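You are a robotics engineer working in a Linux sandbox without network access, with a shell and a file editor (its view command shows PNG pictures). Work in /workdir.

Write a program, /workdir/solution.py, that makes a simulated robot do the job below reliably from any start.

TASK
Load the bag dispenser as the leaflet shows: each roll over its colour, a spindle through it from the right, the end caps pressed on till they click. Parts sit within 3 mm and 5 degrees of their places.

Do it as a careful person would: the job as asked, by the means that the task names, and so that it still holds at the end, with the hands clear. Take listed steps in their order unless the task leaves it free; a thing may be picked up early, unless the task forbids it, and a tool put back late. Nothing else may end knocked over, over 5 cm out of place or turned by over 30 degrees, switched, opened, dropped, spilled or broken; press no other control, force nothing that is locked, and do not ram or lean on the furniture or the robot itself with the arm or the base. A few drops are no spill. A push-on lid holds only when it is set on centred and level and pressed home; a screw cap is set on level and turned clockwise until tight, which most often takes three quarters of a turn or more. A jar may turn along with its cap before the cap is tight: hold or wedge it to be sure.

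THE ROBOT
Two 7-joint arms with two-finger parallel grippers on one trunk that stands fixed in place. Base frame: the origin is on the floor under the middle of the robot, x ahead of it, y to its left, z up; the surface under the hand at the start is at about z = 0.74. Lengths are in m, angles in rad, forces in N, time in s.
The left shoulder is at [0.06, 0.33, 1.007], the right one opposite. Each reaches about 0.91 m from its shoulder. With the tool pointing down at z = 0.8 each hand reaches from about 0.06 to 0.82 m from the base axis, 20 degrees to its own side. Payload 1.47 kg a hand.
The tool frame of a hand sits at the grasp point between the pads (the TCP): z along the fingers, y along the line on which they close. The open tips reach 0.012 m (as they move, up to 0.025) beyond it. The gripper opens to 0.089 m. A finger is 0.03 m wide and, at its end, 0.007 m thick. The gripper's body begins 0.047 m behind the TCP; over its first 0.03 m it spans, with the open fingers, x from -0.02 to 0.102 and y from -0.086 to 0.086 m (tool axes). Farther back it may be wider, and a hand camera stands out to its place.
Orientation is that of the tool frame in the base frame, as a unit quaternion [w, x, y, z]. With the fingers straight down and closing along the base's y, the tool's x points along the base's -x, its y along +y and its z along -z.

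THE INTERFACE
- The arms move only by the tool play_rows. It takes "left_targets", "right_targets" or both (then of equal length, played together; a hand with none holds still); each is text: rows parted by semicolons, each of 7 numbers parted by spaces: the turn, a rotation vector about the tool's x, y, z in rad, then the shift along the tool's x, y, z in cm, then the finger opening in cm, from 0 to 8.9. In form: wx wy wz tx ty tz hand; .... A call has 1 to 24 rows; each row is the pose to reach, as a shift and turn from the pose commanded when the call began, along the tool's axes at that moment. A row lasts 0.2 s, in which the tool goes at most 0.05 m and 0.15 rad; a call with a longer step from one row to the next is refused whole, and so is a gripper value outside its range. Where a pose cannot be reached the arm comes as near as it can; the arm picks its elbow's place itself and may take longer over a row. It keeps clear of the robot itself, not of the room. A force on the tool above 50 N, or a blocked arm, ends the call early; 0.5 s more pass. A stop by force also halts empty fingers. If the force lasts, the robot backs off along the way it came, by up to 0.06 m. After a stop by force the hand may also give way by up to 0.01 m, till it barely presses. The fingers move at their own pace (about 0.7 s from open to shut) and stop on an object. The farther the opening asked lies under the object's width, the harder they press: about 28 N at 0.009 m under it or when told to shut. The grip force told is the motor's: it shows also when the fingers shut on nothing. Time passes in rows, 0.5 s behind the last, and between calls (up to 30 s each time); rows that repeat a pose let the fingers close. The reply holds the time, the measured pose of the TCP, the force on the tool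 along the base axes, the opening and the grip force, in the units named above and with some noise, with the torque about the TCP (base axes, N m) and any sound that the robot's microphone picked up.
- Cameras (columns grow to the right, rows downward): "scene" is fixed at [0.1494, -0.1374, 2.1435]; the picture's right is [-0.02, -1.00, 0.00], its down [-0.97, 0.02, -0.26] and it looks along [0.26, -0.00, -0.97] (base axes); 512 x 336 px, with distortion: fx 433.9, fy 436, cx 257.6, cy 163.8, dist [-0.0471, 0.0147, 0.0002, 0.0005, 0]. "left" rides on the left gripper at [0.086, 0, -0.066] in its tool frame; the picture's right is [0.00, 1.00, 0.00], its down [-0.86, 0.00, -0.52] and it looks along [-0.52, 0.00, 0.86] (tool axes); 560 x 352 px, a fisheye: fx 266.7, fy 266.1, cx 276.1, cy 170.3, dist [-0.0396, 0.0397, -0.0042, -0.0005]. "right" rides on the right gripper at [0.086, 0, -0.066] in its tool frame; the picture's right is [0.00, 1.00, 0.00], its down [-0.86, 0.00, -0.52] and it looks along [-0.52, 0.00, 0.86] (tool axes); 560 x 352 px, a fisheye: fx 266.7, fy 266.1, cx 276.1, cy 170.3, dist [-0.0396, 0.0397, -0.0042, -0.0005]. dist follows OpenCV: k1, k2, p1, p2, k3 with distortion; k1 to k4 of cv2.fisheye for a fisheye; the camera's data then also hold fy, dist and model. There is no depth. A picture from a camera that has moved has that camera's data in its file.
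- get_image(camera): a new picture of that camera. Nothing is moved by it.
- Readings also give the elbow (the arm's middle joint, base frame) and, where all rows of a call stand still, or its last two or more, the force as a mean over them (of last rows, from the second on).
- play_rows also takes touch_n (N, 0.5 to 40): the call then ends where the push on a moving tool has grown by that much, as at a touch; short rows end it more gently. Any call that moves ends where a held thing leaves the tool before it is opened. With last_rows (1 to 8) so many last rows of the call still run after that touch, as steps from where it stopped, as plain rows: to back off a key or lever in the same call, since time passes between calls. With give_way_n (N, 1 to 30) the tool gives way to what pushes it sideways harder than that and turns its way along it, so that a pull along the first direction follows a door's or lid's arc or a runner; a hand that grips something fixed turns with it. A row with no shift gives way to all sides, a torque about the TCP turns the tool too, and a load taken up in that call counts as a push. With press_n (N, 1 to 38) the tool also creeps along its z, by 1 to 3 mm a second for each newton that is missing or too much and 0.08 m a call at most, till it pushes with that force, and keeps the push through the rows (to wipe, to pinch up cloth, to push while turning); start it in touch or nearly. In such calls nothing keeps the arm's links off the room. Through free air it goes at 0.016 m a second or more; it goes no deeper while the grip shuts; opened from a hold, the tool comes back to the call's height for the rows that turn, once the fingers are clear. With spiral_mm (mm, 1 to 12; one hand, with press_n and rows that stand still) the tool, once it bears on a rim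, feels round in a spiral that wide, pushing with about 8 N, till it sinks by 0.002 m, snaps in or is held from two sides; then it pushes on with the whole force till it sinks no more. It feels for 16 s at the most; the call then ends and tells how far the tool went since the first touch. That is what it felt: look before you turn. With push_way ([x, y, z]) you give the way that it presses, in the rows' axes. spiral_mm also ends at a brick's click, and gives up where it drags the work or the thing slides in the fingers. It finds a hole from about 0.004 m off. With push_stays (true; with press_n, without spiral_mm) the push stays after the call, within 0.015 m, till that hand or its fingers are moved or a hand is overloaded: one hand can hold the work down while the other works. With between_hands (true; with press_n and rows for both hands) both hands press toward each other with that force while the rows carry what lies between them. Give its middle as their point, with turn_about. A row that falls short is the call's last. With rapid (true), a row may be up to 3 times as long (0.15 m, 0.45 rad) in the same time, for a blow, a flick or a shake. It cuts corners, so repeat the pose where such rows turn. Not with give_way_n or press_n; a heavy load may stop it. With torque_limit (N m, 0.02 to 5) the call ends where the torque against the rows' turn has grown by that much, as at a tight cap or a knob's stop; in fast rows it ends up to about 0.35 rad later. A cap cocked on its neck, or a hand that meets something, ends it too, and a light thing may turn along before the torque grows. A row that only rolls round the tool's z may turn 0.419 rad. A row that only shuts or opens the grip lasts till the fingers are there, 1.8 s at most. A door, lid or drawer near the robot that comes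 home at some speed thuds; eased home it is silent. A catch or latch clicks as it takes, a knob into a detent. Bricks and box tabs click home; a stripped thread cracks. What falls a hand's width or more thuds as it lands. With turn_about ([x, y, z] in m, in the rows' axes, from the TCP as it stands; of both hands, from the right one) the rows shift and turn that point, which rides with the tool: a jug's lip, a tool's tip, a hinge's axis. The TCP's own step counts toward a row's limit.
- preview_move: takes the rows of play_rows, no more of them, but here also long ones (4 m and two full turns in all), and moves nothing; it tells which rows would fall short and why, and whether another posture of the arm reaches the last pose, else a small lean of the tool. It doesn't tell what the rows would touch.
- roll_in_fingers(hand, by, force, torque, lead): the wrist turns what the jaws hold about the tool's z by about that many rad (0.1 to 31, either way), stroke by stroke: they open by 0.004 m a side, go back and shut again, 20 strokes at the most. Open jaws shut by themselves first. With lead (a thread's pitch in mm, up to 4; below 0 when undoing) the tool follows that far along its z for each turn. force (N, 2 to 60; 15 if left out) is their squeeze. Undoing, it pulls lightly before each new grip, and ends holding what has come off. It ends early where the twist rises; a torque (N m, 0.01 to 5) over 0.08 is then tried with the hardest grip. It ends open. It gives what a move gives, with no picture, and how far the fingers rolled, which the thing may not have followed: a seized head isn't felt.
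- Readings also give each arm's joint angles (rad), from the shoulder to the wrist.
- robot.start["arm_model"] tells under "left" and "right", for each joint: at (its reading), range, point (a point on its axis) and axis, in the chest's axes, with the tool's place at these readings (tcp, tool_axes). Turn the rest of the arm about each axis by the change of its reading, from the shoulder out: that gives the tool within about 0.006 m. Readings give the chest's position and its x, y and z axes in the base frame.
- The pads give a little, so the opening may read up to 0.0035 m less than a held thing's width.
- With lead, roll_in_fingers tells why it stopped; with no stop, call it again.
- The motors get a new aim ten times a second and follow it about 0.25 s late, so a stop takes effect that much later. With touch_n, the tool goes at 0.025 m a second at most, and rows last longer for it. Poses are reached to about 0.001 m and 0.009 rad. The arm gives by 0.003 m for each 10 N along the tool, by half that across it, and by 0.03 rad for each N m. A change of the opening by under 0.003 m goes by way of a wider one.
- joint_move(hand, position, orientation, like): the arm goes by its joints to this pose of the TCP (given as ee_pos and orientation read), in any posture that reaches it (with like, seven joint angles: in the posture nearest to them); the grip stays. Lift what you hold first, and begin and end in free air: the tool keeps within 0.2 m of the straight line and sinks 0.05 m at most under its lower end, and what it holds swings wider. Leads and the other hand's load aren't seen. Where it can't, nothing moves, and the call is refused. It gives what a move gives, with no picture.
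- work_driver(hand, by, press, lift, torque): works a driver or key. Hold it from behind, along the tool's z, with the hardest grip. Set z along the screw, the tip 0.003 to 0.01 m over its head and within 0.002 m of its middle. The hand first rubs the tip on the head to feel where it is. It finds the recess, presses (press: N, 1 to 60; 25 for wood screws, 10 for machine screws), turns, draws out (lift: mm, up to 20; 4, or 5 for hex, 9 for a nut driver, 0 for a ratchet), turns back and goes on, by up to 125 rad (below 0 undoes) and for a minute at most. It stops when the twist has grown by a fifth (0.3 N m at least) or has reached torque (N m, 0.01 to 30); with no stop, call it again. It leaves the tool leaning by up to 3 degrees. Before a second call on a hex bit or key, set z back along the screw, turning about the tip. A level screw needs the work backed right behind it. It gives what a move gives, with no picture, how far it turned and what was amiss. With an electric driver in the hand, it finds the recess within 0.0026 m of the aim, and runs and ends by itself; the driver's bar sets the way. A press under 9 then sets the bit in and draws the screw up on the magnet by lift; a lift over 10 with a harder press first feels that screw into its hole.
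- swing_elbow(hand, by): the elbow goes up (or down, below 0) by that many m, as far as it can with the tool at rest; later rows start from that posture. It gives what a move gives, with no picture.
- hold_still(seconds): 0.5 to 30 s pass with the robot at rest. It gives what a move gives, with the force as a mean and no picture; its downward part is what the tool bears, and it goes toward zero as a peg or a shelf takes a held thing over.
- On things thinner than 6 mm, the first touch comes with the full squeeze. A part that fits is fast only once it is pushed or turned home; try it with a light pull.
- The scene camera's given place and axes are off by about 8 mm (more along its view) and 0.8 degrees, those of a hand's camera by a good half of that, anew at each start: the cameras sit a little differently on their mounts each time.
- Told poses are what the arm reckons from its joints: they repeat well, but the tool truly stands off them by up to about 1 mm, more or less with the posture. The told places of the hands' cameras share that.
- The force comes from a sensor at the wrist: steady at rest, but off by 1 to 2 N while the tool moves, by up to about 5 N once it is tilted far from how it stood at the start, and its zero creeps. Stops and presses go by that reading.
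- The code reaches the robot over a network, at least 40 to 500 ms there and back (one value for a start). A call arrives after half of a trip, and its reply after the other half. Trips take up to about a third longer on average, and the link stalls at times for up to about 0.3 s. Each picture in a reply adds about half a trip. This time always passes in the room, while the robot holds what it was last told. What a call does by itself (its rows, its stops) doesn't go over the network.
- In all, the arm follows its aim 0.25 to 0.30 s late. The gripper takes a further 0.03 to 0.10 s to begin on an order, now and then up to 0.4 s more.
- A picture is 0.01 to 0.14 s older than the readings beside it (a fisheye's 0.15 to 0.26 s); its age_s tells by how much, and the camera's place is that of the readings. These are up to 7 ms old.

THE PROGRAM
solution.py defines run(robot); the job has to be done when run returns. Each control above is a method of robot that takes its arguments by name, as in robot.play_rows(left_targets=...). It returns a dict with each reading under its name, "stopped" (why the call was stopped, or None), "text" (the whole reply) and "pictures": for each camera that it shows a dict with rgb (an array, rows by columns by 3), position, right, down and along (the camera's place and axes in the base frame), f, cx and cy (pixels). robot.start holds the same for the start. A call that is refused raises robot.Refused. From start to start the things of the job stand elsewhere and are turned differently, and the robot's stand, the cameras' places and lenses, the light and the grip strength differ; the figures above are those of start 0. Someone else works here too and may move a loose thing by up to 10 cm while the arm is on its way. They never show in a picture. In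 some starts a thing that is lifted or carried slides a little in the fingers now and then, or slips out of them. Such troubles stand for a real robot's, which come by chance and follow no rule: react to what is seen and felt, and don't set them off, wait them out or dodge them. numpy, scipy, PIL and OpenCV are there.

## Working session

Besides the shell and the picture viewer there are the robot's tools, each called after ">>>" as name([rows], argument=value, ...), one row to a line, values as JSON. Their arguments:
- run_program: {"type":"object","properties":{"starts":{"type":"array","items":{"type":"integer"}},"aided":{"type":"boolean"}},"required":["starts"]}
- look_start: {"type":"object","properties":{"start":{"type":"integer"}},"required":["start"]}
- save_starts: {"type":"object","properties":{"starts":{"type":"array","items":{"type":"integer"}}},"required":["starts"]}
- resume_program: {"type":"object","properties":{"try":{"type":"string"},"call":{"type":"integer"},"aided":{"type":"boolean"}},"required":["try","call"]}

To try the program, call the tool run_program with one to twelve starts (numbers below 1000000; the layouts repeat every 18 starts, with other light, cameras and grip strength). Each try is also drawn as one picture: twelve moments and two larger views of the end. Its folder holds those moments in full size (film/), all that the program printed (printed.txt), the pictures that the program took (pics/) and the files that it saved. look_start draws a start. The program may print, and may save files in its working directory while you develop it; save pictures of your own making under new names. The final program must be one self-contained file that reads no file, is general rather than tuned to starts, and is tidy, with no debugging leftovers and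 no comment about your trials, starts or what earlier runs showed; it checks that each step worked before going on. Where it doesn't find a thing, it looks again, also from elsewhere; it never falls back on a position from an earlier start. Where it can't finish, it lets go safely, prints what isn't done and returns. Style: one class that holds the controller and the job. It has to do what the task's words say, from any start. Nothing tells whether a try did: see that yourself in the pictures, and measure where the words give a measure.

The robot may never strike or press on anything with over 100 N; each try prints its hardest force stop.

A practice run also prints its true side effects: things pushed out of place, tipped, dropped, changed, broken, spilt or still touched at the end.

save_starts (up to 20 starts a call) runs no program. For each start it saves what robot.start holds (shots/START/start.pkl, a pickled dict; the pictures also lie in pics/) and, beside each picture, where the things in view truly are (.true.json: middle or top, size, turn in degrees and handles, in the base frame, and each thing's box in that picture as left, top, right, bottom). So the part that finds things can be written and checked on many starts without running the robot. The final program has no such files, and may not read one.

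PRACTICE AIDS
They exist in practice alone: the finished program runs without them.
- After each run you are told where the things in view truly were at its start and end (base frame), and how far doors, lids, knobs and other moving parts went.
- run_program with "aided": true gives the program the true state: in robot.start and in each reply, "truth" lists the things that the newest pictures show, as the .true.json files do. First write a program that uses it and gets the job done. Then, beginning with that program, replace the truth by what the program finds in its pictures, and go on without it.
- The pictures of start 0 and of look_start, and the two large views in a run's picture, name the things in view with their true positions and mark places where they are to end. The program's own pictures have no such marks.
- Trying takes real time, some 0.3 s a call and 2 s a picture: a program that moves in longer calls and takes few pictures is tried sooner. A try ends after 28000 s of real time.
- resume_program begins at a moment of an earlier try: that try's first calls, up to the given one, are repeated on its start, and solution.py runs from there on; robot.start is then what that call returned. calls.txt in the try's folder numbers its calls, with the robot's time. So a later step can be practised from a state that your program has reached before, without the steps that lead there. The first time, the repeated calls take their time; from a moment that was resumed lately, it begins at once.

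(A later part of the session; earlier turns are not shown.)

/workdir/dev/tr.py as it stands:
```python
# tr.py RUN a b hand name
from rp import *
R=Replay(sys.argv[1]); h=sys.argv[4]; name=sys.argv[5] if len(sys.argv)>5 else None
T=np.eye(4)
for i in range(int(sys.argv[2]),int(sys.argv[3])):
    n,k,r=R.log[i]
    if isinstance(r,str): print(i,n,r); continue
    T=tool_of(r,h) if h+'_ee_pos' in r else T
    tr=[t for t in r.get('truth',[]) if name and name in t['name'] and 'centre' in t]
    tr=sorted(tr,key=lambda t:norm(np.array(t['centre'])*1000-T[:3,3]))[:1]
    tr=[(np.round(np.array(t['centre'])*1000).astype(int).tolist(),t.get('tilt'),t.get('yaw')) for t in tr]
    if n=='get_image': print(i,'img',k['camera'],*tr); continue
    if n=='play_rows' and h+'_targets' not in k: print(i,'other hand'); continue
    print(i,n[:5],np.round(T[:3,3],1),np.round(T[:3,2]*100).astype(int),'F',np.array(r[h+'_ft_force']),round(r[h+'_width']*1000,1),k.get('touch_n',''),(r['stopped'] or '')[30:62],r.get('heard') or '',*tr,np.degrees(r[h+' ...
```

```bash
cd /workdir/dev; python sm.py 013 | cut -c1-500; python sm.py 013_start28 'stops|\[centre'; python sm.py 013_start29 '\[centre';  python sm.py 013_start27 '\[centre'
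```

```text
== 013_start25
    The dispenser is loaded.
    calls 315 pictures 84 cpu 50
    rol@28:bed | rol@59:bed | rol@91:bed | spi@123:A 149 0 | spi@152:A 148 2 | spi@185:A 149 -1 | cap@213: | cap@239: | cap@268: |   swings 1
== 013_start26
    The dispenser is loaded.
    calls 329 pictures 86 cpu 54
    rol@27:bed | rol@60:bed | rol@92:bed | spi@123:A 149 2 | spi@160:A 149 1 | spi@194:A 149 1 | cap@223: | cap@252: | cap@279: |   swings 4
== 013_start27
    Trying again: the roll slipped out of the left hand.
    The dispenser is loaded.
    calls 333 pictures 89 cpu 56
    rol@27:bed | rol@60:bed | rol@107:bed | spi@138:A 148 -1 | spi@169:A 149 1 | spi@199:A 149 -1 | cap@227: | cap@256: | cap@284: |   swings 3
== 013_start28
    The dispenser is loaded.
    calls 333 pictures 88 cpu 59
    rol@27:bed | rol@59:bed | rol@99:bed | spi@131:A 148 1 | spi@166:A 148 0 | spi@197:A 148 0 | cap@226: | cap@255: | cap@283: |   swings 2
== 013_start29
    Trying again: the roll slipped out of the left hand.
    The dispenser is loaded.
    calls 351 pictures 96 cpu 63
    rol@28:bed | rol@61:bed | rol@92:bed | spi@135:A 148 0 | spi@165:A 148 -1 | spi@194:A 148 0 | cap@222: | cap@251: | cap@279:1 set |   swings 2
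== 013_start28
  [stops [ 3.7 -3.9]
  [stops [ 2.3 -3. ]
  [stops [ 4.7 -2.8]
  [stops [ 2.8 -4. ]
  [stops [ 5.2 -2.8]
  [stops [ 2.2 -4. ]
  [centre -78 [-0.8  0.2  0. ] [-0.3  0.1] [-0.5 -0.6 -0.8  0.  -0.5  0.1 -0.6  1.3 -0.6  2.2]
  [centre 0 [0.3 0.3 0. ] [0.7 1.1] [-0.8 -1.8 -0.6 -1.8 -0.2 -1.6 -0.3  0.4 -0.5  0.3 -0.  -0. ]
  [centre 78 [ 1.1 -0.6  0.1] [ 0.8 -0.5] [ 0.4 -4.4 -0.1 -0.   0.1 -0.1  0.6 -0.1]
== 013_start29
  [centre -78 [1.3 0.7 0.1] [0.7 1. ] [ 0.7 -0.5  1.1 -0.5  1.4 -0.4  0.6  0.9  0.4  0.7  0.2 -0.1]
  [centre 0 [-0.3 -0.5 -0. ] [-0.5  0.2] [-0.6 -1.7 -0.2 -1.5  0.5 -1.4  0.2  0.2  0.1  0.2  0.5 -0. ]
  [centre 78 [-1.  -0.3  0.1] [-0.8  0.6] [-1.2 -1.6 -0.6 -2.   0.4 -2.2 -0.4 -0.  -0.1  0.  -0.1 -0.2]
== 013_start27
  [centre -78 [-0.1  1.5 -0. ] [-0.3  1.1] [-0.   0.2  1.1 -0.1  0.9  0.2 -0.1  0.9  0.3  0.5  0.2  0.6]
  [centre 0 [ 0.3  0.3 -0.1] [-0.2  0.5] [ 0.4 -1.4  0.6 -1.1 -0.1  0.6  0.6 -0.   0.2 -0.2]
  [centre 78 [0.8 0.3 0. ] [0.3 0.1] [ 0.9 -0.9 -0.6  0.4  0.5  0.5  0.4  0.1]
```

>>> run_program(starts=[30,31,32,33,34,35,36], aided=true)

```text
start 30: the program ran to its end; ended at 656 s after 365 calls; force stops 0; side effects: none; picture: runs/014_start30/film.png
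truly, at the start (base frame, m): green bag roll middle [0.771, 0.128, 0.769], turned -7.0 degrees; spindle middle [0.432, -0.372, 0.761], turned 1.0 degrees; black bag roll middle [0.616, 0.147, 0.769], turned -7.0 degrees; spindle middle [0.492, -0.371, 0.761], turned 1.0 degrees; blue bag roll middle [0.693, 0.138, 0.769], turned -7.0 degrees; spindle middle [0.551, -0.37, 0.761], turned -179.0 degrees; end cap middle [0.612, 0.024, 0.753], turned 93.0 degrees; end cap middle [0.526, -0.065, 0.753], turned 95.0 degrees; end cap middle [0.66, -0.027, 0.753], turned 70.0 degrees; spindle rest middle [0.491, -0.363, 0.752], turned -89.0 degrees; roll board middle [0.693, 0.138, 0.744], turned -97.0 degrees
truly, at the end (base frame, m): green bag roll middle [0.531, -0.175, 0.797], turned 0.0 degrees; spindle middle [0.688, -0.181, 0.797], turned 0.0 degrees; black bag roll middle [0.611, -0.174, 0.797], turned -180.0 degrees; spindle middle [0.609, -0.18, 0.797], turned -180.0 degrees; blue bag roll middle [0.691, -0.175, 0.797], turned -180.0 degrees; spindle middle [0.532, -0.181, 0.797], turned 0.0 degrees; end cap middle [0.609, -0.086, 0.797], turned 180.0 degrees; end cap middle [0.532, -0.086, 0.797], turned 180.0 degrees; end cap middle [0.688, -0.086, 0.797], turned 180.0 degrees; yellow cloth middle [0.422, 0.586, 0.757], its own corners [[0.341, 0.613, 0.741], [0.358, 0.533, 0.741], [0.539, 0.538, 0.741], [0.394, 0.66, 0.769]], 28% lying open; spindle rest middle [0.491, -0.363, 0.752], turned -90.0 degrees; pink cloth middle [0.592, 0.588, 0.759], its own corners [[0.525, 0.647, 0.741], [0.584, 0.601, 0.741], [0.613, 0.47, 0.741], [0.552, 0.645, 0.753]], 22% lying open; squeegee strip middle [0.575, -0.615, 0.747], turned -2.0 degrees; hair comb middle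 [0.575, -0.66, 0.754], turned 2.0 degrees; front castor middle [0.702, -0.609, 0.747], turned 3.0 degrees; front castor middle [0.7, -0.657, 0.747], turned -5.0 degrees
The dispenser is loaded.
calls 366 pictures 90 cpu 66

start 31: the program ran to its end; ended at 574 s after 321 calls; force stops 0; side effects: none; picture: runs/014_start31/film.png
truly, at the start (base frame, m): green bag roll middle [0.716, 0.158, 0.769], turned 21.0 degrees; spindle middle [0.586, -0.492, 0.761], turned 3.0 degrees; black bag roll middle [0.57, 0.101, 0.769], turned 21.0 degrees; spindle middle [0.646, -0.489, 0.761], turned 3.0 degrees; blue bag roll middle [0.643, 0.129, 0.769], turned 21.0 degrees; spindle middle [0.705, -0.486, 0.761], turned -177.0 degrees; end cap middle [0.417, -0.092, 0.753], turned 59.0 degrees; end cap middle [0.588, -0.01, 0.753], turned 92.0 degrees; end cap middle [0.547, -0.074, 0.753], turned 124.0 degrees; roll board middle [0.643, 0.129, 0.744], turned -69.0 degrees
truly, at the end (base frame, m): green bag roll middle [0.532, -0.175, 0.797], turned 0.0 degrees; spindle middle [0.533, -0.18, 0.797], turned -180.0 degrees; black bag roll middle [0.611, -0.175, 0.797], turned 180.0 degrees; spindle middle [0.611, -0.18, 0.797], turned 0.0 degrees; blue bag roll middle [0.69, -0.175, 0.797], turned 1.0 degrees; spindle middle [0.689, -0.18, 0.797], turned 0.0 degrees; end cap middle [0.689, -0.086, 0.797], turned 180.0 degrees; end cap middle [0.611, -0.086, 0.797], turned 0.0 degrees; end cap middle [0.532, -0.086, 0.797], turned 180.0 degrees; yellow cloth middle [0.422, 0.586, 0.757], its own corners [[0.341, 0.613, 0.741], [0.358, 0.533, 0.741], [0.539, 0.538, 0.741], [0.394, 0.66, 0.769]], 28% lying open; pink cloth middle [0.592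, 0.588, 0.759], its own corners [[0.525, 0.647, 0.741], [0.584, 0.601, 0.741], [0.613, 0.47, 0.741], [0.552, 0.645, 0.753]], 22% lying open; squeegee strip middle [0.575, -0.615, 0.747], turned -2.0 degrees; hair comb middle [0.575, -0.66, 0.754], turned 2.0 degrees; spindle rest middle [0.645, -0.481, 0.752], turned -87.0 degrees; front castor middle [0.702, -0.609, 0.747], turned 3.0 degrees; front castor middle [0.7, -0.657, 0.747], turned -5.0 degrees
The dispenser is loaded.
calls 322 pictures 85 cpu 57

start 32: the program ran to its end; ended at 817 s after 396 calls; force stops 0; side effects: none; picture: runs/014_start32/film.png
truly, at the start (base frame, m): green bag roll middle [0.678, 0.146, 0.769], turned -4.0 degrees; spindle middle [0.458, -0.383, 0.761], turned 39.0 degrees; black bag roll middle [0.522, 0.156, 0.769], turned -4.0 degrees; spindle middle [0.504, -0.345, 0.761], turned 39.0 degrees; blue bag roll middle [0.6, 0.151, 0.769], turned -4.0 degrees; spindle middle [0.55, -0.308, 0.761], turned -141.0 degrees; end cap middle [0.493, 0.018, 0.753], turned 54.0 degrees; end cap middle [0.426, -0.058, 0.753], turned 89.0 degrees; end cap middle [0.651, 0.013, 0.753], turned 103.0 degrees; spindle rest middle [0.499, -0.339, 0.752], turned -51.0 degrees; dispenser leaflet middle [0.812, -0.193, 0.873], turned -95.0 degrees; roll board middle [0.6, 0.151, 0.744], turned -94.0 degrees
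truly, at the end (base frame, m): green bag roll middle [0.482, -0.125, 0.797], turned 0.0 degrees; spindle middle [0.482, -0.131, 0.797], turned 180.0 degrees; black bag roll middle [0.56, -0.125, 0.797], turned 0.0 degrees; spindle middle [0.56, -0.131, 0.797], turned 180.0 degrees; blue bag roll middle [0.638, -0.125, 0.797], turned -180.0 degrees; spindle middle [0.638, -0.131, 0.797], turned 0.0 degrees; end cap middle [0.482, -0.036, 0.797], turned 176.0 degrees; end cap middle [0.639, -0.036, 0.797], turned 0.0 degrees; end cap middle [0.56, -0.036, 0.797], turned 179.0 degrees; yellow cloth middle [0.372, 0.635, 0.757], its own corners [[0.292, 0.663, 0.741], [0.308, 0.583, 0.741], [0.49, 0.588, 0.741], [0.344, 0.71, 0.769]], 28% lying open; squeegee strip middle [0.525, -0.565, 0.747], turned -2.0 degrees; hair comb middle [0.525, -0.61, 0.754], turned 2.0 degrees; pink cloth middle [0.542, 0.638, 0.759], its own corners [[0.475, 0.697, 0.741], [0.534, 0.651, 0.741], [0.563, 0.519, 0.741], [0.502, 0.695, 0.753]], 22% lying open; spindle rest middle [0.499, -0.339, 0.752], turned -51.0 degrees; front castor middle [0.652, -0.559, 0.747], turned 3.0 degrees; front castor middle [0.65, -0.607, 0.747], turned -5.0 degrees
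Trying again: the left hand did not get there: out of reach.
Trying again: the left hand did not get there: out of reach.
The dispenser is loaded.
calls 397 pictures 102 cpu 63

start 33: the program ran to its end; ended at 602 s after 336 calls; force stops 0; side effects: none; picture: runs/014_start33/film.png
truly, at the start (base frame, m): green bag roll middle [0.742, 0.215, 0.769], turned 0.0 degrees; spindle middle [0.57, -0.362, 0.761], turned 21.0 degrees; black bag roll middle [0.586, 0.213, 0.769], turned 0.0 degrees; spindle middle [0.626, -0.34, 0.761], turned 21.0 degrees; blue bag roll middle [0.664, 0.214, 0.769], turned 0.0 degrees; spindle middle [0.681, -0.32, 0.761], turned -159.0 degrees; end cap middle [0.512, 0.038, 0.753], turned 108.0 degrees; end cap middle [0.565, 0.067, 0.753], turned 114.0 degrees; end cap middle [0.781, -0.021, 0.753], turned 62.0 degrees; roll board middle [0.664, 0.214, 0.744], turned -90.0 degrees
truly, at the end (base frame, m): green bag roll middle [0.532, -0.075, 0.797], turned 0.0 degrees; spindle middle [0.532, -0.081, 0.797], turned 180.0 degrees; black bag roll middle [0.61, -0.075, 0.797], turned 0.0 degrees; spindle middle [0.61, -0.08, 0.797], turned -180.0 degrees; blue bag roll middle [0.688, -0.074, 0.797], turned 180.0 degrees; spindle middle [0.688, -0.08, 0.797], turned -180.0 degrees; end cap middle [0.688, 0.014, 0.797], turned 0.0 degrees; end cap middle [0.532, 0.014, 0.797], turned 0.0 degrees; end cap middle [0.61, 0.014, 0.797], turned 1.0 degrees; yellow cloth middle [0.422, 0.686, 0.757], its own corners [[0.341, 0.713, 0.741], [0.358, 0.633, 0.741], [0.539, 0.638, 0.741], [0.394, 0.76, 0.769]], 28% lying open; hair comb middle [0.575, -0.56, 0.754], turned 2.0 degrees; squeegee strip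 middle [0.575, -0.515, 0.747], turned -2.0 degrees; pink cloth middle [0.592, 0.688, 0.759], its own corners [[0.525, 0.747, 0.741], [0.584, 0.701, 0.741], [0.613, 0.57, 0.741], [0.551, 0.745, 0.753]], 22% lying open; sole plate middle [0.615, -0.676, 0.747], turned -180.0 degrees; spindle rest middle [0.623, -0.333, 0.752], turned -69.0 degrees; front castor middle [0.702, -0.509, 0.747], turned 3.0 degrees
The dispenser is loaded.
calls 337 pictures 91 cpu 60

start 34: the program ran to its end; ended at 671 s after 320 calls; force stops 0; side effects: none; picture: runs/014_start34/film.png
truly, at the start (base frame, m): green bag roll middle [0.66, 0.144, 0.769], turned -11.0 degrees; spindle middle [0.413, -0.374, 0.761], turned 27.0 degrees; black bag roll middle [0.507, 0.175, 0.769], turned -11.0 degrees; spindle middle [0.466, -0.347, 0.761], turned 27.0 degrees; blue bag roll middle [0.584, 0.159, 0.769], turned -11.0 degrees; spindle middle [0.518, -0.32, 0.761], turned -153.0 degrees; end cap middle [0.4, -0.037, 0.753], turned 68.0 degrees; end cap middle [0.475, 0.041, 0.753], turned 121.0 degrees; end cap middle [0.665, 0.003, 0.753], turned 87.0 degrees; roll board middle [0.584, 0.159, 0.744], turned -101.0 degrees; spindle rest middle [0.462, -0.34, 0.752], turned -63.0 degrees
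truly, at the end (base frame, m): green bag roll middle [0.482, -0.125, 0.797], turned -180.0 degrees; spindle middle [0.482, -0.131, 0.797], turned 180.0 degrees; black bag roll middle [0.56, -0.125, 0.797], turned 0.0 degrees; spindle middle [0.637, -0.13, 0.797], turned -180.0 degrees; blue bag roll middle [0.638, -0.125, 0.797], turned -180.0 degrees; spindle middle [0.56, -0.13, 0.797], turned 0.0 degrees; end cap middle [0.637, -0.036, 0.797], turned 0.0 degrees; end cap middle [0.482, -0.036, 0.797], turned 180.0 degrees; end cap middle [0.56, -0.036, 0.797], turned 0.0 degrees; yellow cloth middle [0.372, 0.636, 0.757], its own corners [[0.291, 0.663, 0.741], [0.308, 0.583, 0.741], [0.489, 0.588, 0.741], [0.344, 0.71, 0.769]], 28% lying open; squeegee strip middle [0.525, -0.565, 0.747], turned -2.0 degrees; hair comb middle [0.525, -0.61, 0.754], turned 2.0 degrees; pink cloth middle [0.542, 0.638, 0.759], its own corners [[0.475, 0.697, 0.741], [0.534, 0.651, 0.741], [0.563, 0.52, 0.741], [0.501, 0.695, 0.753]], 22% lying open; spindle rest middle [0.461, -0.341, 0.752], turned -63.0 degrees; front castor middle [0.652, -0.559, 0.747], turned 3.0 degrees; front castor middle [0.65, -0.607, 0.747], turned -5.0 degrees
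The dispenser is loaded.
calls 321 pictures 84 cpu 53

start 35: the program ran to its end; ended at 738 s after 368 calls; force stops 0; side effects: none; picture: runs/014_start35/film.png
truly, at the start (base frame, m): green bag roll middle [0.652, 0.258, 0.769], turned 21.0 degrees; spindle middle [0.385, -0.322, 0.761], turned 0.0 degrees; black bag roll middle [0.507, 0.201, 0.769], turned 21.0 degrees; spindle middle [0.445, -0.322, 0.761], turned 0.0 degrees; blue bag roll middle [0.58, 0.229, 0.769], turned 21.0 degrees; spindle middle [0.504, -0.323, 0.761], turned 180.0 degrees; end cap middle [0.404, -0.031, 0.753], turned 127.0 degrees; end cap middle [0.593, 0.034, 0.753], turned 122.0 degrees; end cap middle [0.509, 0.089, 0.753], turned 62.0 degrees; roll board middle [0.58, 0.229, 0.744], turned -69.0 degrees; spindle rest middle [0.445, -0.315, 0.752], turned -90.0 degrees
truly, at the end (base frame, m): green bag roll middle [0.482, -0.075, 0.797], turned 0.0 degrees; spindle middle [0.639, -0.08, 0.797], turned 180.0 degrees; black bag roll middle [0.56, -0.074, 0.797], turned 0.0 degrees; spindle middle [0.561, -0.081, 0.797], turned 0.0 degrees; blue bag roll middle [0.638, -0.075, 0.797], turned -179.0 degrees; spindle middle [0.482, -0.08, 0.797], turned -180.0 degrees; end cap middle [0.639, 0.014, 0.797], turned 2.0 degrees; end cap middle [0.561, 0.014, 0.797], turned 0.0 degrees; end cap middle [0.482, 0.014, 0.797], turned 179.0 degrees; hair comb middle [0.526, -0.56, 0.754], turned 2.0 degrees; squeegee strip middle [0.525, -0.515, 0.747], turned -2.0 degrees; yellow cloth middle [0.372, 0.686, 0.757], its own corners [[0.291, 0.713, 0.741], [0.308, 0.633, 0.741], [0.489, 0.638, 0.741], [0.344, 0.76, 0.769]], 28% lying open; spindle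 rest middle [0.444, -0.315, 0.752], turned -91.0 degrees; pink cloth middle [0.542, 0.688, 0.759], its own corners [[0.475, 0.747, 0.741], [0.534, 0.701, 0.741], [0.563, 0.57, 0.741], [0.501, 0.745, 0.753]], 22% lying open; sole plate middle [0.565, -0.676, 0.747], turned -180.0 degrees; front castor middle [0.652, -0.509, 0.747], turned 3.0 degrees
Trying again: the left hand did not get there: out of reach.
Trying again: the cap is fast on the dispenser.
The dispenser is loaded.
calls 369 pictures 104 cpu 62

start 36: the program ran to its end; ended at 740 s after 323 calls; force stops 0; side effects: none; picture: runs/014_start36/film.png
truly, at the start (base frame, m): green bag roll middle [0.681, 0.132, 0.769], turned -15.0 degrees; spindle middle [0.395, -0.456, 0.761], turned 6.0 degrees; black bag roll middle [0.531, 0.173, 0.769], turned -15.0 degrees; spindle middle [0.455, -0.45, 0.761], turned 6.0 degrees; blue bag roll middle [0.606, 0.153, 0.769], turned -15.0 degrees; spindle middle [0.513, -0.444, 0.761], turned -174.0 degrees; end cap middle [0.483, 0.013, 0.753], turned 53.0 degrees; end cap middle [0.501, -0.081, 0.753], turned 92.0 degrees; end cap middle [0.529, 0.038, 0.753], turned 80.0 degrees; roll board middle [0.606, 0.153, 0.744], turned -105.0 degrees
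truly, at the end (base frame, m): green bag roll middle [0.482, -0.175, 0.797], turned -180.0 degrees; spindle middle [0.638, -0.181, 0.797], turned 180.0 degrees; black bag roll middle [0.56, -0.175, 0.797], turned 0.0 degrees; spindle middle [0.481, -0.181, 0.797], turned -180.0 degrees; blue bag roll middle [0.638, -0.175, 0.797], turned -180.0 degrees; spindle middle [0.561, -0.18, 0.797], turned 0.0 degrees; end cap middle [0.481, -0.087, 0.797], turned -180.0 degrees; end cap middle [0.639, -0.086, 0.797], turned 1.0 degrees; end cap middle [0.561, -0.086, 0.797], turned 180.0 degrees; yellow cloth middle [0.372, 0.586, 0.757], its own corners [[0.291, 0.613, 0.741], [0.308, 0.533, 0.741], [0.489, 0.538, 0.741], [0.344, 0.66, 0.769]], 28% lying open; spindle rest middle [0.454, -0.442, 0.752], turned -84.0 degrees; pink cloth middle [0.542, 0.588, 0.759], its own corners [[0.475, 0.647, 0.741], [0.534, 0.601, 0.741], [0.563, 0.47, 0.741], [0.502, 0.645, 0.753]], 22% lying open; squeegee strip middle [0.525, -0.615, 0.747], turned -2.0 degrees; hair comb middle [0.525, -0.66, 0.754], turned 2.0 degrees; front castor middle [0.652, -0.609, 0.747], turned 3.0 degrees; front castor middle [0.65, -0.657, 0.747], turned -5.0 degrees
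The dispenser is loaded.
calls 324 pictures 87 cpu 69
```

```bash
cd /workdir/dev; python sm.py 014 | cut -c1-400 | grep -v "loaded\|^    calls"; python sm.py 014_start30 '\[centre|stops|bed_roll|best_grasp.*roll'; for s in 32 35; do grep -B7 -A2 Trying ../runs/014_start$s/trace.txt | cut -c1-180; done
```

```text
== 014_start30
    rol@30:bed | rol@62:bed | rol@94:bed | spi@127:A 149 0 | spi@158:A 148 0 | spi@187:A 149 0 | cap@219: | cap@247: | cap@280: | bed bed  swings 4
== 014_start31
    rol@30:bed | rol@62:bed | rol@97:bed | spi@128:A 148 0 | spi@158:A 149 1 | spi@187:A 148 1 | cap@218: | cap@246: | cap@274: |   swings 4
== 014_start32
    Trying again: the left hand did not get there: out of reach.
    Trying again: the left hand did not get there: out of reach.
    rol@28:bed | rol@61:bed | rol@94:bed | spi@126:A 149 8 A 148 -1 | spi@169:A 149 0 | spi@196:A 148 0 | cap@225:set | cap@294: | cap@322:0 set |   swings 7
== 014_start33
    rol@28:bed | rol@60:bed | rol@91:bed | spi@122:A 149 0 | spi@152:A 148 -1 | spi@181:A 149 0 | cap@211: | cap@240:set | cap@288: |   swings 2
== 014_start34
    rol@27:bed | rol@60:bed | rol@92:bed | spi@123:A 148 0 | spi@154:A 148 -1 | spi@186:A 149 1 | cap@217: | cap@245: | cap@273: |   swings 5
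== 014_start35
    Trying again: the left hand did not get there: out of reach.
    Trying again: the cap is fast on the dispenser.
    rol@28:bed | rol@60:bed | rol@90:bed | spi@120:A 149 1 | spi@159:A 149 -1 | spi@190:A 149 0 | cap@221: | cap@250: | cap@278: |   swings 3
== 014_start36
    rol@28:bed | rol@60:bed | rol@92:bed | spi@124:A 149 1 | spi@155:A 148 0 | spi@183:A 148 0 | cap@213: | cap@243: | cap@270: |   swings 4
== 014_start30
  [36-36] best_grasp ['left', 'roll'] cost 6.2 grip [ 0.   0.  12.4] axis [ 76.6   0.  -64.3] z [ -7.  -63.4 -77. ] y [ 99.4 -11.   -0. ] (4.9s)
  [stops [ 2.9 -4.2]
  [stops [ 3.9 -2.8]
  [45-60] bed_roll ['left']  (0.0s)
  [68-68] best_grasp ['left', 'roll'] cost 2.5 grip [15.   0.   7.4] axis [-86.6   0.   50. ] z [  5.7  49.2 -86.9] y [-99.3  11.4   0. ] (1.7s)
  [stops [ 3.5 -4.2]
  [stops [ 3.  -3.1]
  [78-92] bed_roll ['left']  (0.0s)
  [101-101] best_grasp ['left', 'roll'] cost 3.3 grip [-0.   0.  12.4] axis [-98.5   0.  -17.4] z [ 15.  -19.3 -97. ] y [-97.8  11.2 -17.4] (0.4s)
  [stops [ 5.5 -2.2]
  [stops [ 3. -4.]
  [111-125] bed_roll ['left']  (0.0s)
  [centre -78 [-2.6  1.1  0. ] [-2.6  1.6] [ 0.1 -1.2 -0.1 -0.7  0.9 -0.5  0.1  0.6 -0.3  0.9]
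  [313-313] best_grasp ['left', 'roll'] cost 1.0 grip [-0.  -0.   7.4] axis [98.5  0.  17.4] z [  0.1 -17.4 -98.5] y [-100.    -0.7    0. ] (0.2s)
  [stops [ 3.1 -4.9]
  [stops [-1.2]
  [318-332] bed_roll ['left']  (0.0s)
  [centre -78 [-1.   0.7  0. ] [-1.1  0.3] [-0.4 -0.7  0.3  0.1  2.1 -0.2 -0.1  0.9 -0.1  1.   0.9  0.8]
  [centre 0 [ 1.1  0.9 -0. ] [1.7 1.4] [-1.2 -1.7 -0.6 -1.1  0.7 -1.3 -0.6  0.  -0.6  0.9  1.   0.8]
  [centre 78 [2.8 0.2 0.1] [3.3 1. ] [-1.1 -2.7 -0.4 -1.8  1.4 -1.5 -0.7 -0.1 -0.6  0.3  1.1  0.1]
  [338-338] best_grasp ['left', 'roll'] cost 8.4 grip [-15.   -0.   17.4] axis [64.3  0.  76.6] z [ 11.7 -76.5 -63.3] y [-98.5  -0.7 -17.4] (1.9s)
  [stops [ 4.4 -3.6]
  [stops [0.8]
  [343-356] bed_roll ['left']  (0.0s)
  [centre 78 [4.1 0.1 0.2] [3.8 0.1] [ 1.7 -1.6 -0.2  0.2  0.3  0. ]
  [239-242] back_spindle [-78]  (0.0s)
  [242-243] measure_held ['left'] grip [-10.7   1.8  19.3] axis [-179.     0.     0.4] | err [ 1.2 -0.2 -0.3] yaw 77.8 tilt 90 (0.2s)
  [244-245] advance ['left', 5] 5.8 (0.0s)
  [245-246] advance ['left', -8] 7.3 (0.0s)
  [246-247] advance ['left'] 24.9 (0.0s)
  [247-248] measure_held ['left'] grip [-10.6   1.8  19.3] axis [-179.     0.     0.8] | err [ 1.   0.1 -0.1] yaw 56.7 tilt 89 (0.2s)
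  [249-250] advance ['left', '', 5] !! the left hand did not get there: out of reach
Trying again: the left hand did not get there: out of reach.
  [251-252] set_down ['left'] !! the left hand did not get there: out of reach
Trying again: the left hand did not get there: out of reach.
  [254] swing right [ 28.6   6.9 -24.9 137.7  23.1  37.3  75.9]
  [258-259] advance ['left', 1] -0.04 (0.0s)
  [250-278] load ['cap', 0]  (4.4s)
  [286-292] inspect ['cap', 'orange'] [404.6 -33.8 755.1] axis [ 64.5 -76.4   0.6] q 0.98 | err [ 0.6 -2.8  2.1] yaw 3.2 tilt 90 (2.8s)
  [292-292] best_grasp ['left', 'cap'] cost 1.0 grip [10.  0. 21.] axis [98.5  0.  17.4] z [ 10.8 -14.4 -98.4] y [-76.4 -64.5   1. ] (0.1s)
  [292-298] take ['left', 'cap']  (0.1s)
  [299-302] back_spindle [78]  (0.0s)
  [302-303] measure_held ['left'] grip [ 7.  -0.5 22.9] axis [176.6   0.   29.1] | err [ 0.2 -0.8 -0.1] yaw 117.9 tilt 90 (0.2s)
  [305-306] advance ['left', '', 5] !! the left hand did not get there: out of reach
Trying again: the left hand did not get there: out of reach.
  [307-311] set_down ['left'] !! the cap is fast on the dispenser
Trying again: the cap is fast on the dispenser.
  [322-330] inspect ['cap', 'orange'] [639.   11.7 756.1] axis [  1.5 -99.8  -6.2] q 0.88 | err [ 1.  -2.3  3.1] yaw 7.9 tilt 90 (4.3s)
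  [330-330] best_grasp ['left', 'cap'] cost 0.3 grip [-10.   0.  18.] axis [-98.5   0.   17.4] z [ -2.6 -11.3 -99.3] y [99.9  1.7 -2.8] (0.0s)
```

```bash
cd /workdir/dev; python tr.py 014_start32 226 278 left cap j | cut -c1-200; python tr.py 014_start35 298 314 left cap j| cut -c1-200;  python tr.py 014_start30 342 358 left blue| cut -c1-200
```

```text
226 play_ [ 518.6  -36.2 1010.5] [   1    0 -100] F [ 0.3 -0.2  0.4] 88.8    ([493, 18, 753], 90, 54.0) [ 53  23 -18  81   7  77 -26]
227 img left ([493, 18, 753], 90, 54.0)
228 play_ [496.   16.8 877.4] [   0    0 -100] F [ 0.4 -0.1  0. ] 88.8    ([493, 18, 753], 90, 54.0) [ 51  19 -17 109   7  53 -29]
229 img left ([493, 18, 753], 90, 54.0)
230 play_ [473.2  -5.4 873.2] [ 18  18 -97] F [ 0.2 -0.3  0. ] 88.8    ([493, 18, 753], 90, 54.0) [ 53  18 -10 111 -15  52 -81]
231 img left ([493, 18, 753], 90, 54.0)
232 play_ [490.    9.3 831.7] [  -1    1 -100] F [ 0.3 -0.4  0.4] 40.4    ([493, 18, 753], 90, 54.0) [ 43  23  -7 111   4  48 -90]
233 img left ([493, 18, 753], 90, 54.0)
234 play_ [489.3   8.6 807.1] [  -2    1 -100] F [ 0.5 -0.2  0.2] 40.4    ([493, 18, 753], 90, 54.0) [ 42  25  -6 111   5  45 -91]
235 play_ [487.5   8.5 772.1] [  -2    1 -100] F [ 0.4 -0.3  0.1] 40.4 5   ([493, 18, 753], 90, 54.0) [ 44  29  -7 112   6  41 -92]
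236 play_ [487.5   8.5 772.3] [  -2    0 -100] F [ 0.8 -0.2  0.4] 26.0    ([493, 18, 753], 90, 27.0) [ 44  29  -7 112   6  41 -92]
237 play_ [483.8   1.4 839.8] [   1    0 -100] F [ 0.4 -0.5  0.3] 26.0    ([477, -7, 820], 90, -36.0) [ 70  25 -36 111  19  49  75]
238 play_ [483.3   0.5 815.8] [   0    0 -100] F [ 0.6 -0.2  0.2] 26.0    ([483, -10, 796], 90, 12.0) [ 76  31 -42 111  27  48 109]
239 other hand
240 other hand
241 other hand
242 img left ([484, -10, 797], 90, 12.0)
243 play_ [481.4   0.1 817.1] [   0    0 -100] F [0.3 0.  0.3] 26.0    ([482, -10, 798], 90, 13.0) [ 76  31 -42 111  27  48 110]
244 play_ [481.5 -19.3 815.5] [   0    0 -100] F [-0.1  0.8 -0.1] 26.0 10  the force on the tool changed b  ([482, -30, 796], 90, 8.0) [ 76  33 -41 108  28  50 112]
245 play_ [481.6 -17.8 817.5] [   0   -1 -100] F [0.  0.1 0. ] 26.0 6   ([482, -28, 798], 89, 34.0) [ 76  32 -41 109  28  49 111]
246 play_ [481.3  -0.2 817.1] [   0   -1 -100] F [ 0.5 -0.2 -0.2] 26.0    ([482, -11, 798], 89, 33.0) [ 76  30 -41 111  27  48 109]
247 img left ([482, -11, 798], 89, 33.0)
248 play_ [481.4  -0.3 817.1] [   0   -1 -100] F [ 0.3 -0.4  0.2] 26.0    ([482, -11, 798], 89, 33.0) [ 76  30 -41 111  27  48 109]
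249 play_ [482.5 -24.2 815.7] [   0    0 -100] F [-0.5  8.6  0.8] 26.0 16   ([483, -35, 796], 90, 5.0) [ 76  33 -40 107  27  50 112]
250 other hand
251 play_ [482.1  -6.3 817.1] [   0   -1 -100] F [ 0.2 -0.4  0. ] 26.0 8   ([482, -17, 798], 89, 34.0) [ 75  31 -41 110  27  48 110]
252 play_ [ 377.2  509.7 1000.2] [   0    0 -100] F [0.6 0.2 0.2] 26.0    ([385, 503, 981], 90, 48.0) [ 42 -45 -55 130 -36  81 138]
253 swing [ 377.2  509.9 1000.2] [   0    0 -100] F [ 0.6 -0.1  0. ] 26.0    ([385, 503, 981], 90, 49.0) [ 42 -45 -55 130 -36  81 138]
254 other hand
255 img right ([385, 503, 981], 90, 49.0)
256 other hand
257 play_ [407.9  95.9 821.8] [   0   -1 -100] F [ 0.3 -0.3  0. ] 26.0    ([408, 85, 803], 89, 33.0) [ 94   9 -59 138  13  38 114]
258 play_ [409.6  96.  772.5] [   0   -1 -100] F [ 0.3 -0.2  1.9] 26.0 4  the force on the tool changed b  ([410, 85, 753], 89, 35.0) [ 86  19 -50 138  29  32 103]
259 play_ [409.2  96.2 772.2] [   0   -1 -100] F [0.4 0.  0.5] 28.0    ([410, 85, 753], 90, -91.0) [ 86  19 -50 138  29  32 103]
260 play_ [409.3  96.2 772.3] [   0   -1 -100] F [0.4 0.  0.1] 40.0    ([410, 85, 753], 90, -91.0) [ 86  19 -50 138  29  32 103]
261 play_ [408.9  96.3 832.8] [   0   -1 -100] F [ 0.2 -0.2  0.2] 40.0    ([410, 85, 753], 90, -91.0) [ 97   6 -63 138  10  39 117]
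262 swing [408.9  96.3 832.6] [   0   -1 -100] F [ 0.6 -0.3 -0.1] 40.0    ([410, 85, 753], 90, -91.0) [ 97   6 -63 138  10  39 117]
263 play_ [ 410.9  155.8 1009.4] [   0    0 -100] F [0.5 0.  0.1] 88.8    ([410, 85, 753], 90, -91.0) [ 86 -28 -50 126 -22  74 136]
264 img left ([410, 85, 753], 90, -91.0)
265 play_ [409.3  86.  876.8] [   0    0 -100] F [ 0.3 -0.4  0. ] 88.8    ([410, 85, 753], 90, -91.0) [102  -3 -66 134  -3  47 127]
266 img left ([410, 85, 753], 90, -91.0)
267 swing [409.3  86.  876.8] [   0    0 -100] F [ 0.4 -0.4  0.3] 88.8    ([410, 85, 753], 90, -91.0) [102  -3 -66 134  -3  47 127]
268 play_ [410.   85.2 876.5] [   0    0 -100] F [ 0.5 -0.5  0.4] 88.8    ([410, 85, 753], 90, -91.0) [108  -3 -73 134  -4  47  23]
269 img left ([410, 85, 753], 90, -91.0)
270 swing [410.   85.2 876.5] [   0    0 -100] F [ 0.7 -0.3  0.2] 88.8    ([410, 85, 753], 90, -91.0) [108  -3 -73 134  -4  47  23]
271 play_ [411.   54.  868.2] [  0  26 -97] F [ 0.1 -0.4  0.5] 88.8    ([410, 85, 753], 90, -91.0) [ 97  18 -57 120   4  59 -52]
272 img left ([410, 85, 753], 90, -91.0)
273 play_ [413.1  61.6 830.9] [ -2  19 -98] F [ 0.7 -0.5  0.2] 40.4    ([410, 85, 753], 90, -91.0) [ 92  19 -53 125  10  51 -57]
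274 img left ([410, 85, 753], 90, -91.0)
275 play_ [412.4  65.8 806.8] [ -2  19 -98] F [ 0.3 -0.2  0.2] 40.4    ([410, 85, 753], 90, -91.0) [ 91  23 -52 127  14  48 -60]
276 play_ [411.1  72.2 772.5] [ -2  19 -98] F [ 0.5 -0.7  0.3] 40.4 5   ([410, 85, 753], 90, -91.0) [ 87  27 -48 128  18  43 -63]
277 play_ [411.1  72.2 772.5] [ -2  19 -98] F [ 0.6 -0.5  0.2] 26.0    ([411, 85, 753], 90, -5.0) [ 87  27 -48 128  18  43 -63]
298 play_ [639.6  49.1 817.4] [  0 -17 -99] F [-0.1 -0.1 -0.8] 25.9    ([640, 39, 796], 90, -28.0) [ 35  41 -15  86  24  52 -81]
299 other hand
300 other hand
301 other hand
302 img left ([640, 39, 796], 90, -28.0)
303 play_ [638.4  46.4 820.1] [  1 -16 -99] F [-0.3 -0.5 -0.7] 25.9    ([639, 36, 799], 89, -56.0) [ 35  41 -15  85  23  53 -80]
304 play_ [638.5  46.6 819.9] [  0 -16 -99] F [-0.3 -0.6 -0.6] 25.9    ([639, 37, 798], 89, -43.0) [ 35  41 -15  85  23  53 -80]
305 play_ [638.8  23.2 819.4] [  0 -16 -99] F [-3.5  8.5  1.5] 25.9 10  snap ([639, 13, 798], 89, -39.0) [ 36  44 -15  81  23  55 -77]
306 other hand
307 play_ [638.2  24.3 819.6] [  0 -16 -99] F [ 0.3 -0.6 -0.3] 25.9 8 the force on the tool changed by pop ([638, 15, 798], 90, -8.0) [ 36  43 -14  82  23  54 -77]
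308 play_ [638.6  23.9 819.5] [  0 -16 -99] F [-0.2 -0.7 -0.4] 28.5    ([638, 14, 753], 90, 83.0) [ 36  43 -14  82  23  54 -77]
309 play_ [638.6  24.  819.5] [  0 -16 -99] F [-0.2 -0.6 -0.3] 40.3    ([638, 14, 753], 90, 83.0) [ 36  43 -14  82  23  54 -77]
310 play_ [638.4  34.4 878.5] [  0 -16 -99] F [ 0.  -0.4 -0.4] 40.3    ([561, 14, 797], 90, 0.0) [ 35  38 -15  81  20  60 -76]
311 other hand
312 play_ [ 354.8  -83.  1008.5] [   0    0 -100] F [ 0.  -0.5 -0.5] 88.8    ([482, 14, 797], 90, 179.0) [ 56   6  -1 103   0  71 -80]
313 img left ([482, 14, 797], 90, 179.0)
342 play_ [ 687.8 -172.2  819.6] [ 12 -76 -63] F [-2.4  0.8 -0.1] 47.6    ([691, -175, 797], 90, -179.0) 
343 play_ [ 688.2 -171.9  821.1] [ 12 -76 -63] F [ 0.5  0.  -1.9] 47.6    ([691, -175, 799], 90, -179.0) 
344 play_ [ 687.9 -167.8  821.1] [ 12 -76 -63] F [ 0.6 -0.5 -1.8] 47.6 3 the force on the tool changed by  ([691, -171, 799], 90, -180.0) 
345 play_ [ 688.  -172.2  820.8] [ 12 -76 -63] F [ 0.4 -0.3 -1.6] 47.6    ([691, -175, 799], 90, -179.0) 
346 play_ [ 688.  -175.8  820.8] [ 12 -76 -63] F [ 0.   0.3 -1.2] 47.6 3 the force on the tool changed by  ([691, -179, 798], 90, 180.0) 
347 play_ [ 687.6 -171.3  821.8] [ 12 -77 -63] F [ 0.   0.3 -1.7] 47.6    ([690, -175, 799], 91, 170.0) 
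348 play_ [ 688.6 -171.7  821.2] [ 12 -77 -63] F [-0.2  0.  -1.6] 47.6 3 the force on the tool changed by  ([691, -175, 799], 90, 176.0) 
349 play_ [ 687.8 -172.   821. ] [ 13 -76 -64] F [-0.3  0.  -1.4] 47.6    ([691, -175, 799], 90, -176.0) 
350 play_ [ 681.8 -171.7  821.9] [ 12 -76 -64] F [ 2.5 -0.1 -1.2] 47.6 3   ([685, -175, 799], 90, -178.0) 
351 play_ [ 687.7 -172.1  821. ] [ 12 -76 -64] F [ 0.3 -0.2 -1.4] 47.6    ([690, -175, 799], 90, -178.0) 
352 play_ [ 687.8 -172.   819.6] [ 12 -76 -64] F [0.5 0.1 0. ] 47.6 3 the force on the tool changed by  ([691, -175, 797], 90, -180.0) 
353 play_ [ 687.7 -172.   819.5] [ 12 -76 -64] F [ 0.2  0.2 -0.3] 50.4    ([691, -175, 797], 90, -180.0) 
354 play_ [ 687.7 -172.1  819.5] [ 12 -76 -64] F [ 0.3  0.  -0.3] 64.3    ([691, -175, 797], 90, -180.0) 
355 play_ [ 680.1 -126.1  858.1] [ 12 -76 -64] F [ 0.5  0.  -0.1] 64.3    ([691, -175, 797], 90, -180.0) 
356 play_ [ 629.3 -140.2  921.9] [ 39 -31 -87] F [0.4 0.1 0.1] 88.8    ([691, -175, 797], 90, -180.0) 
357 img left ([691, -175, 797], 90, -180.0)
```

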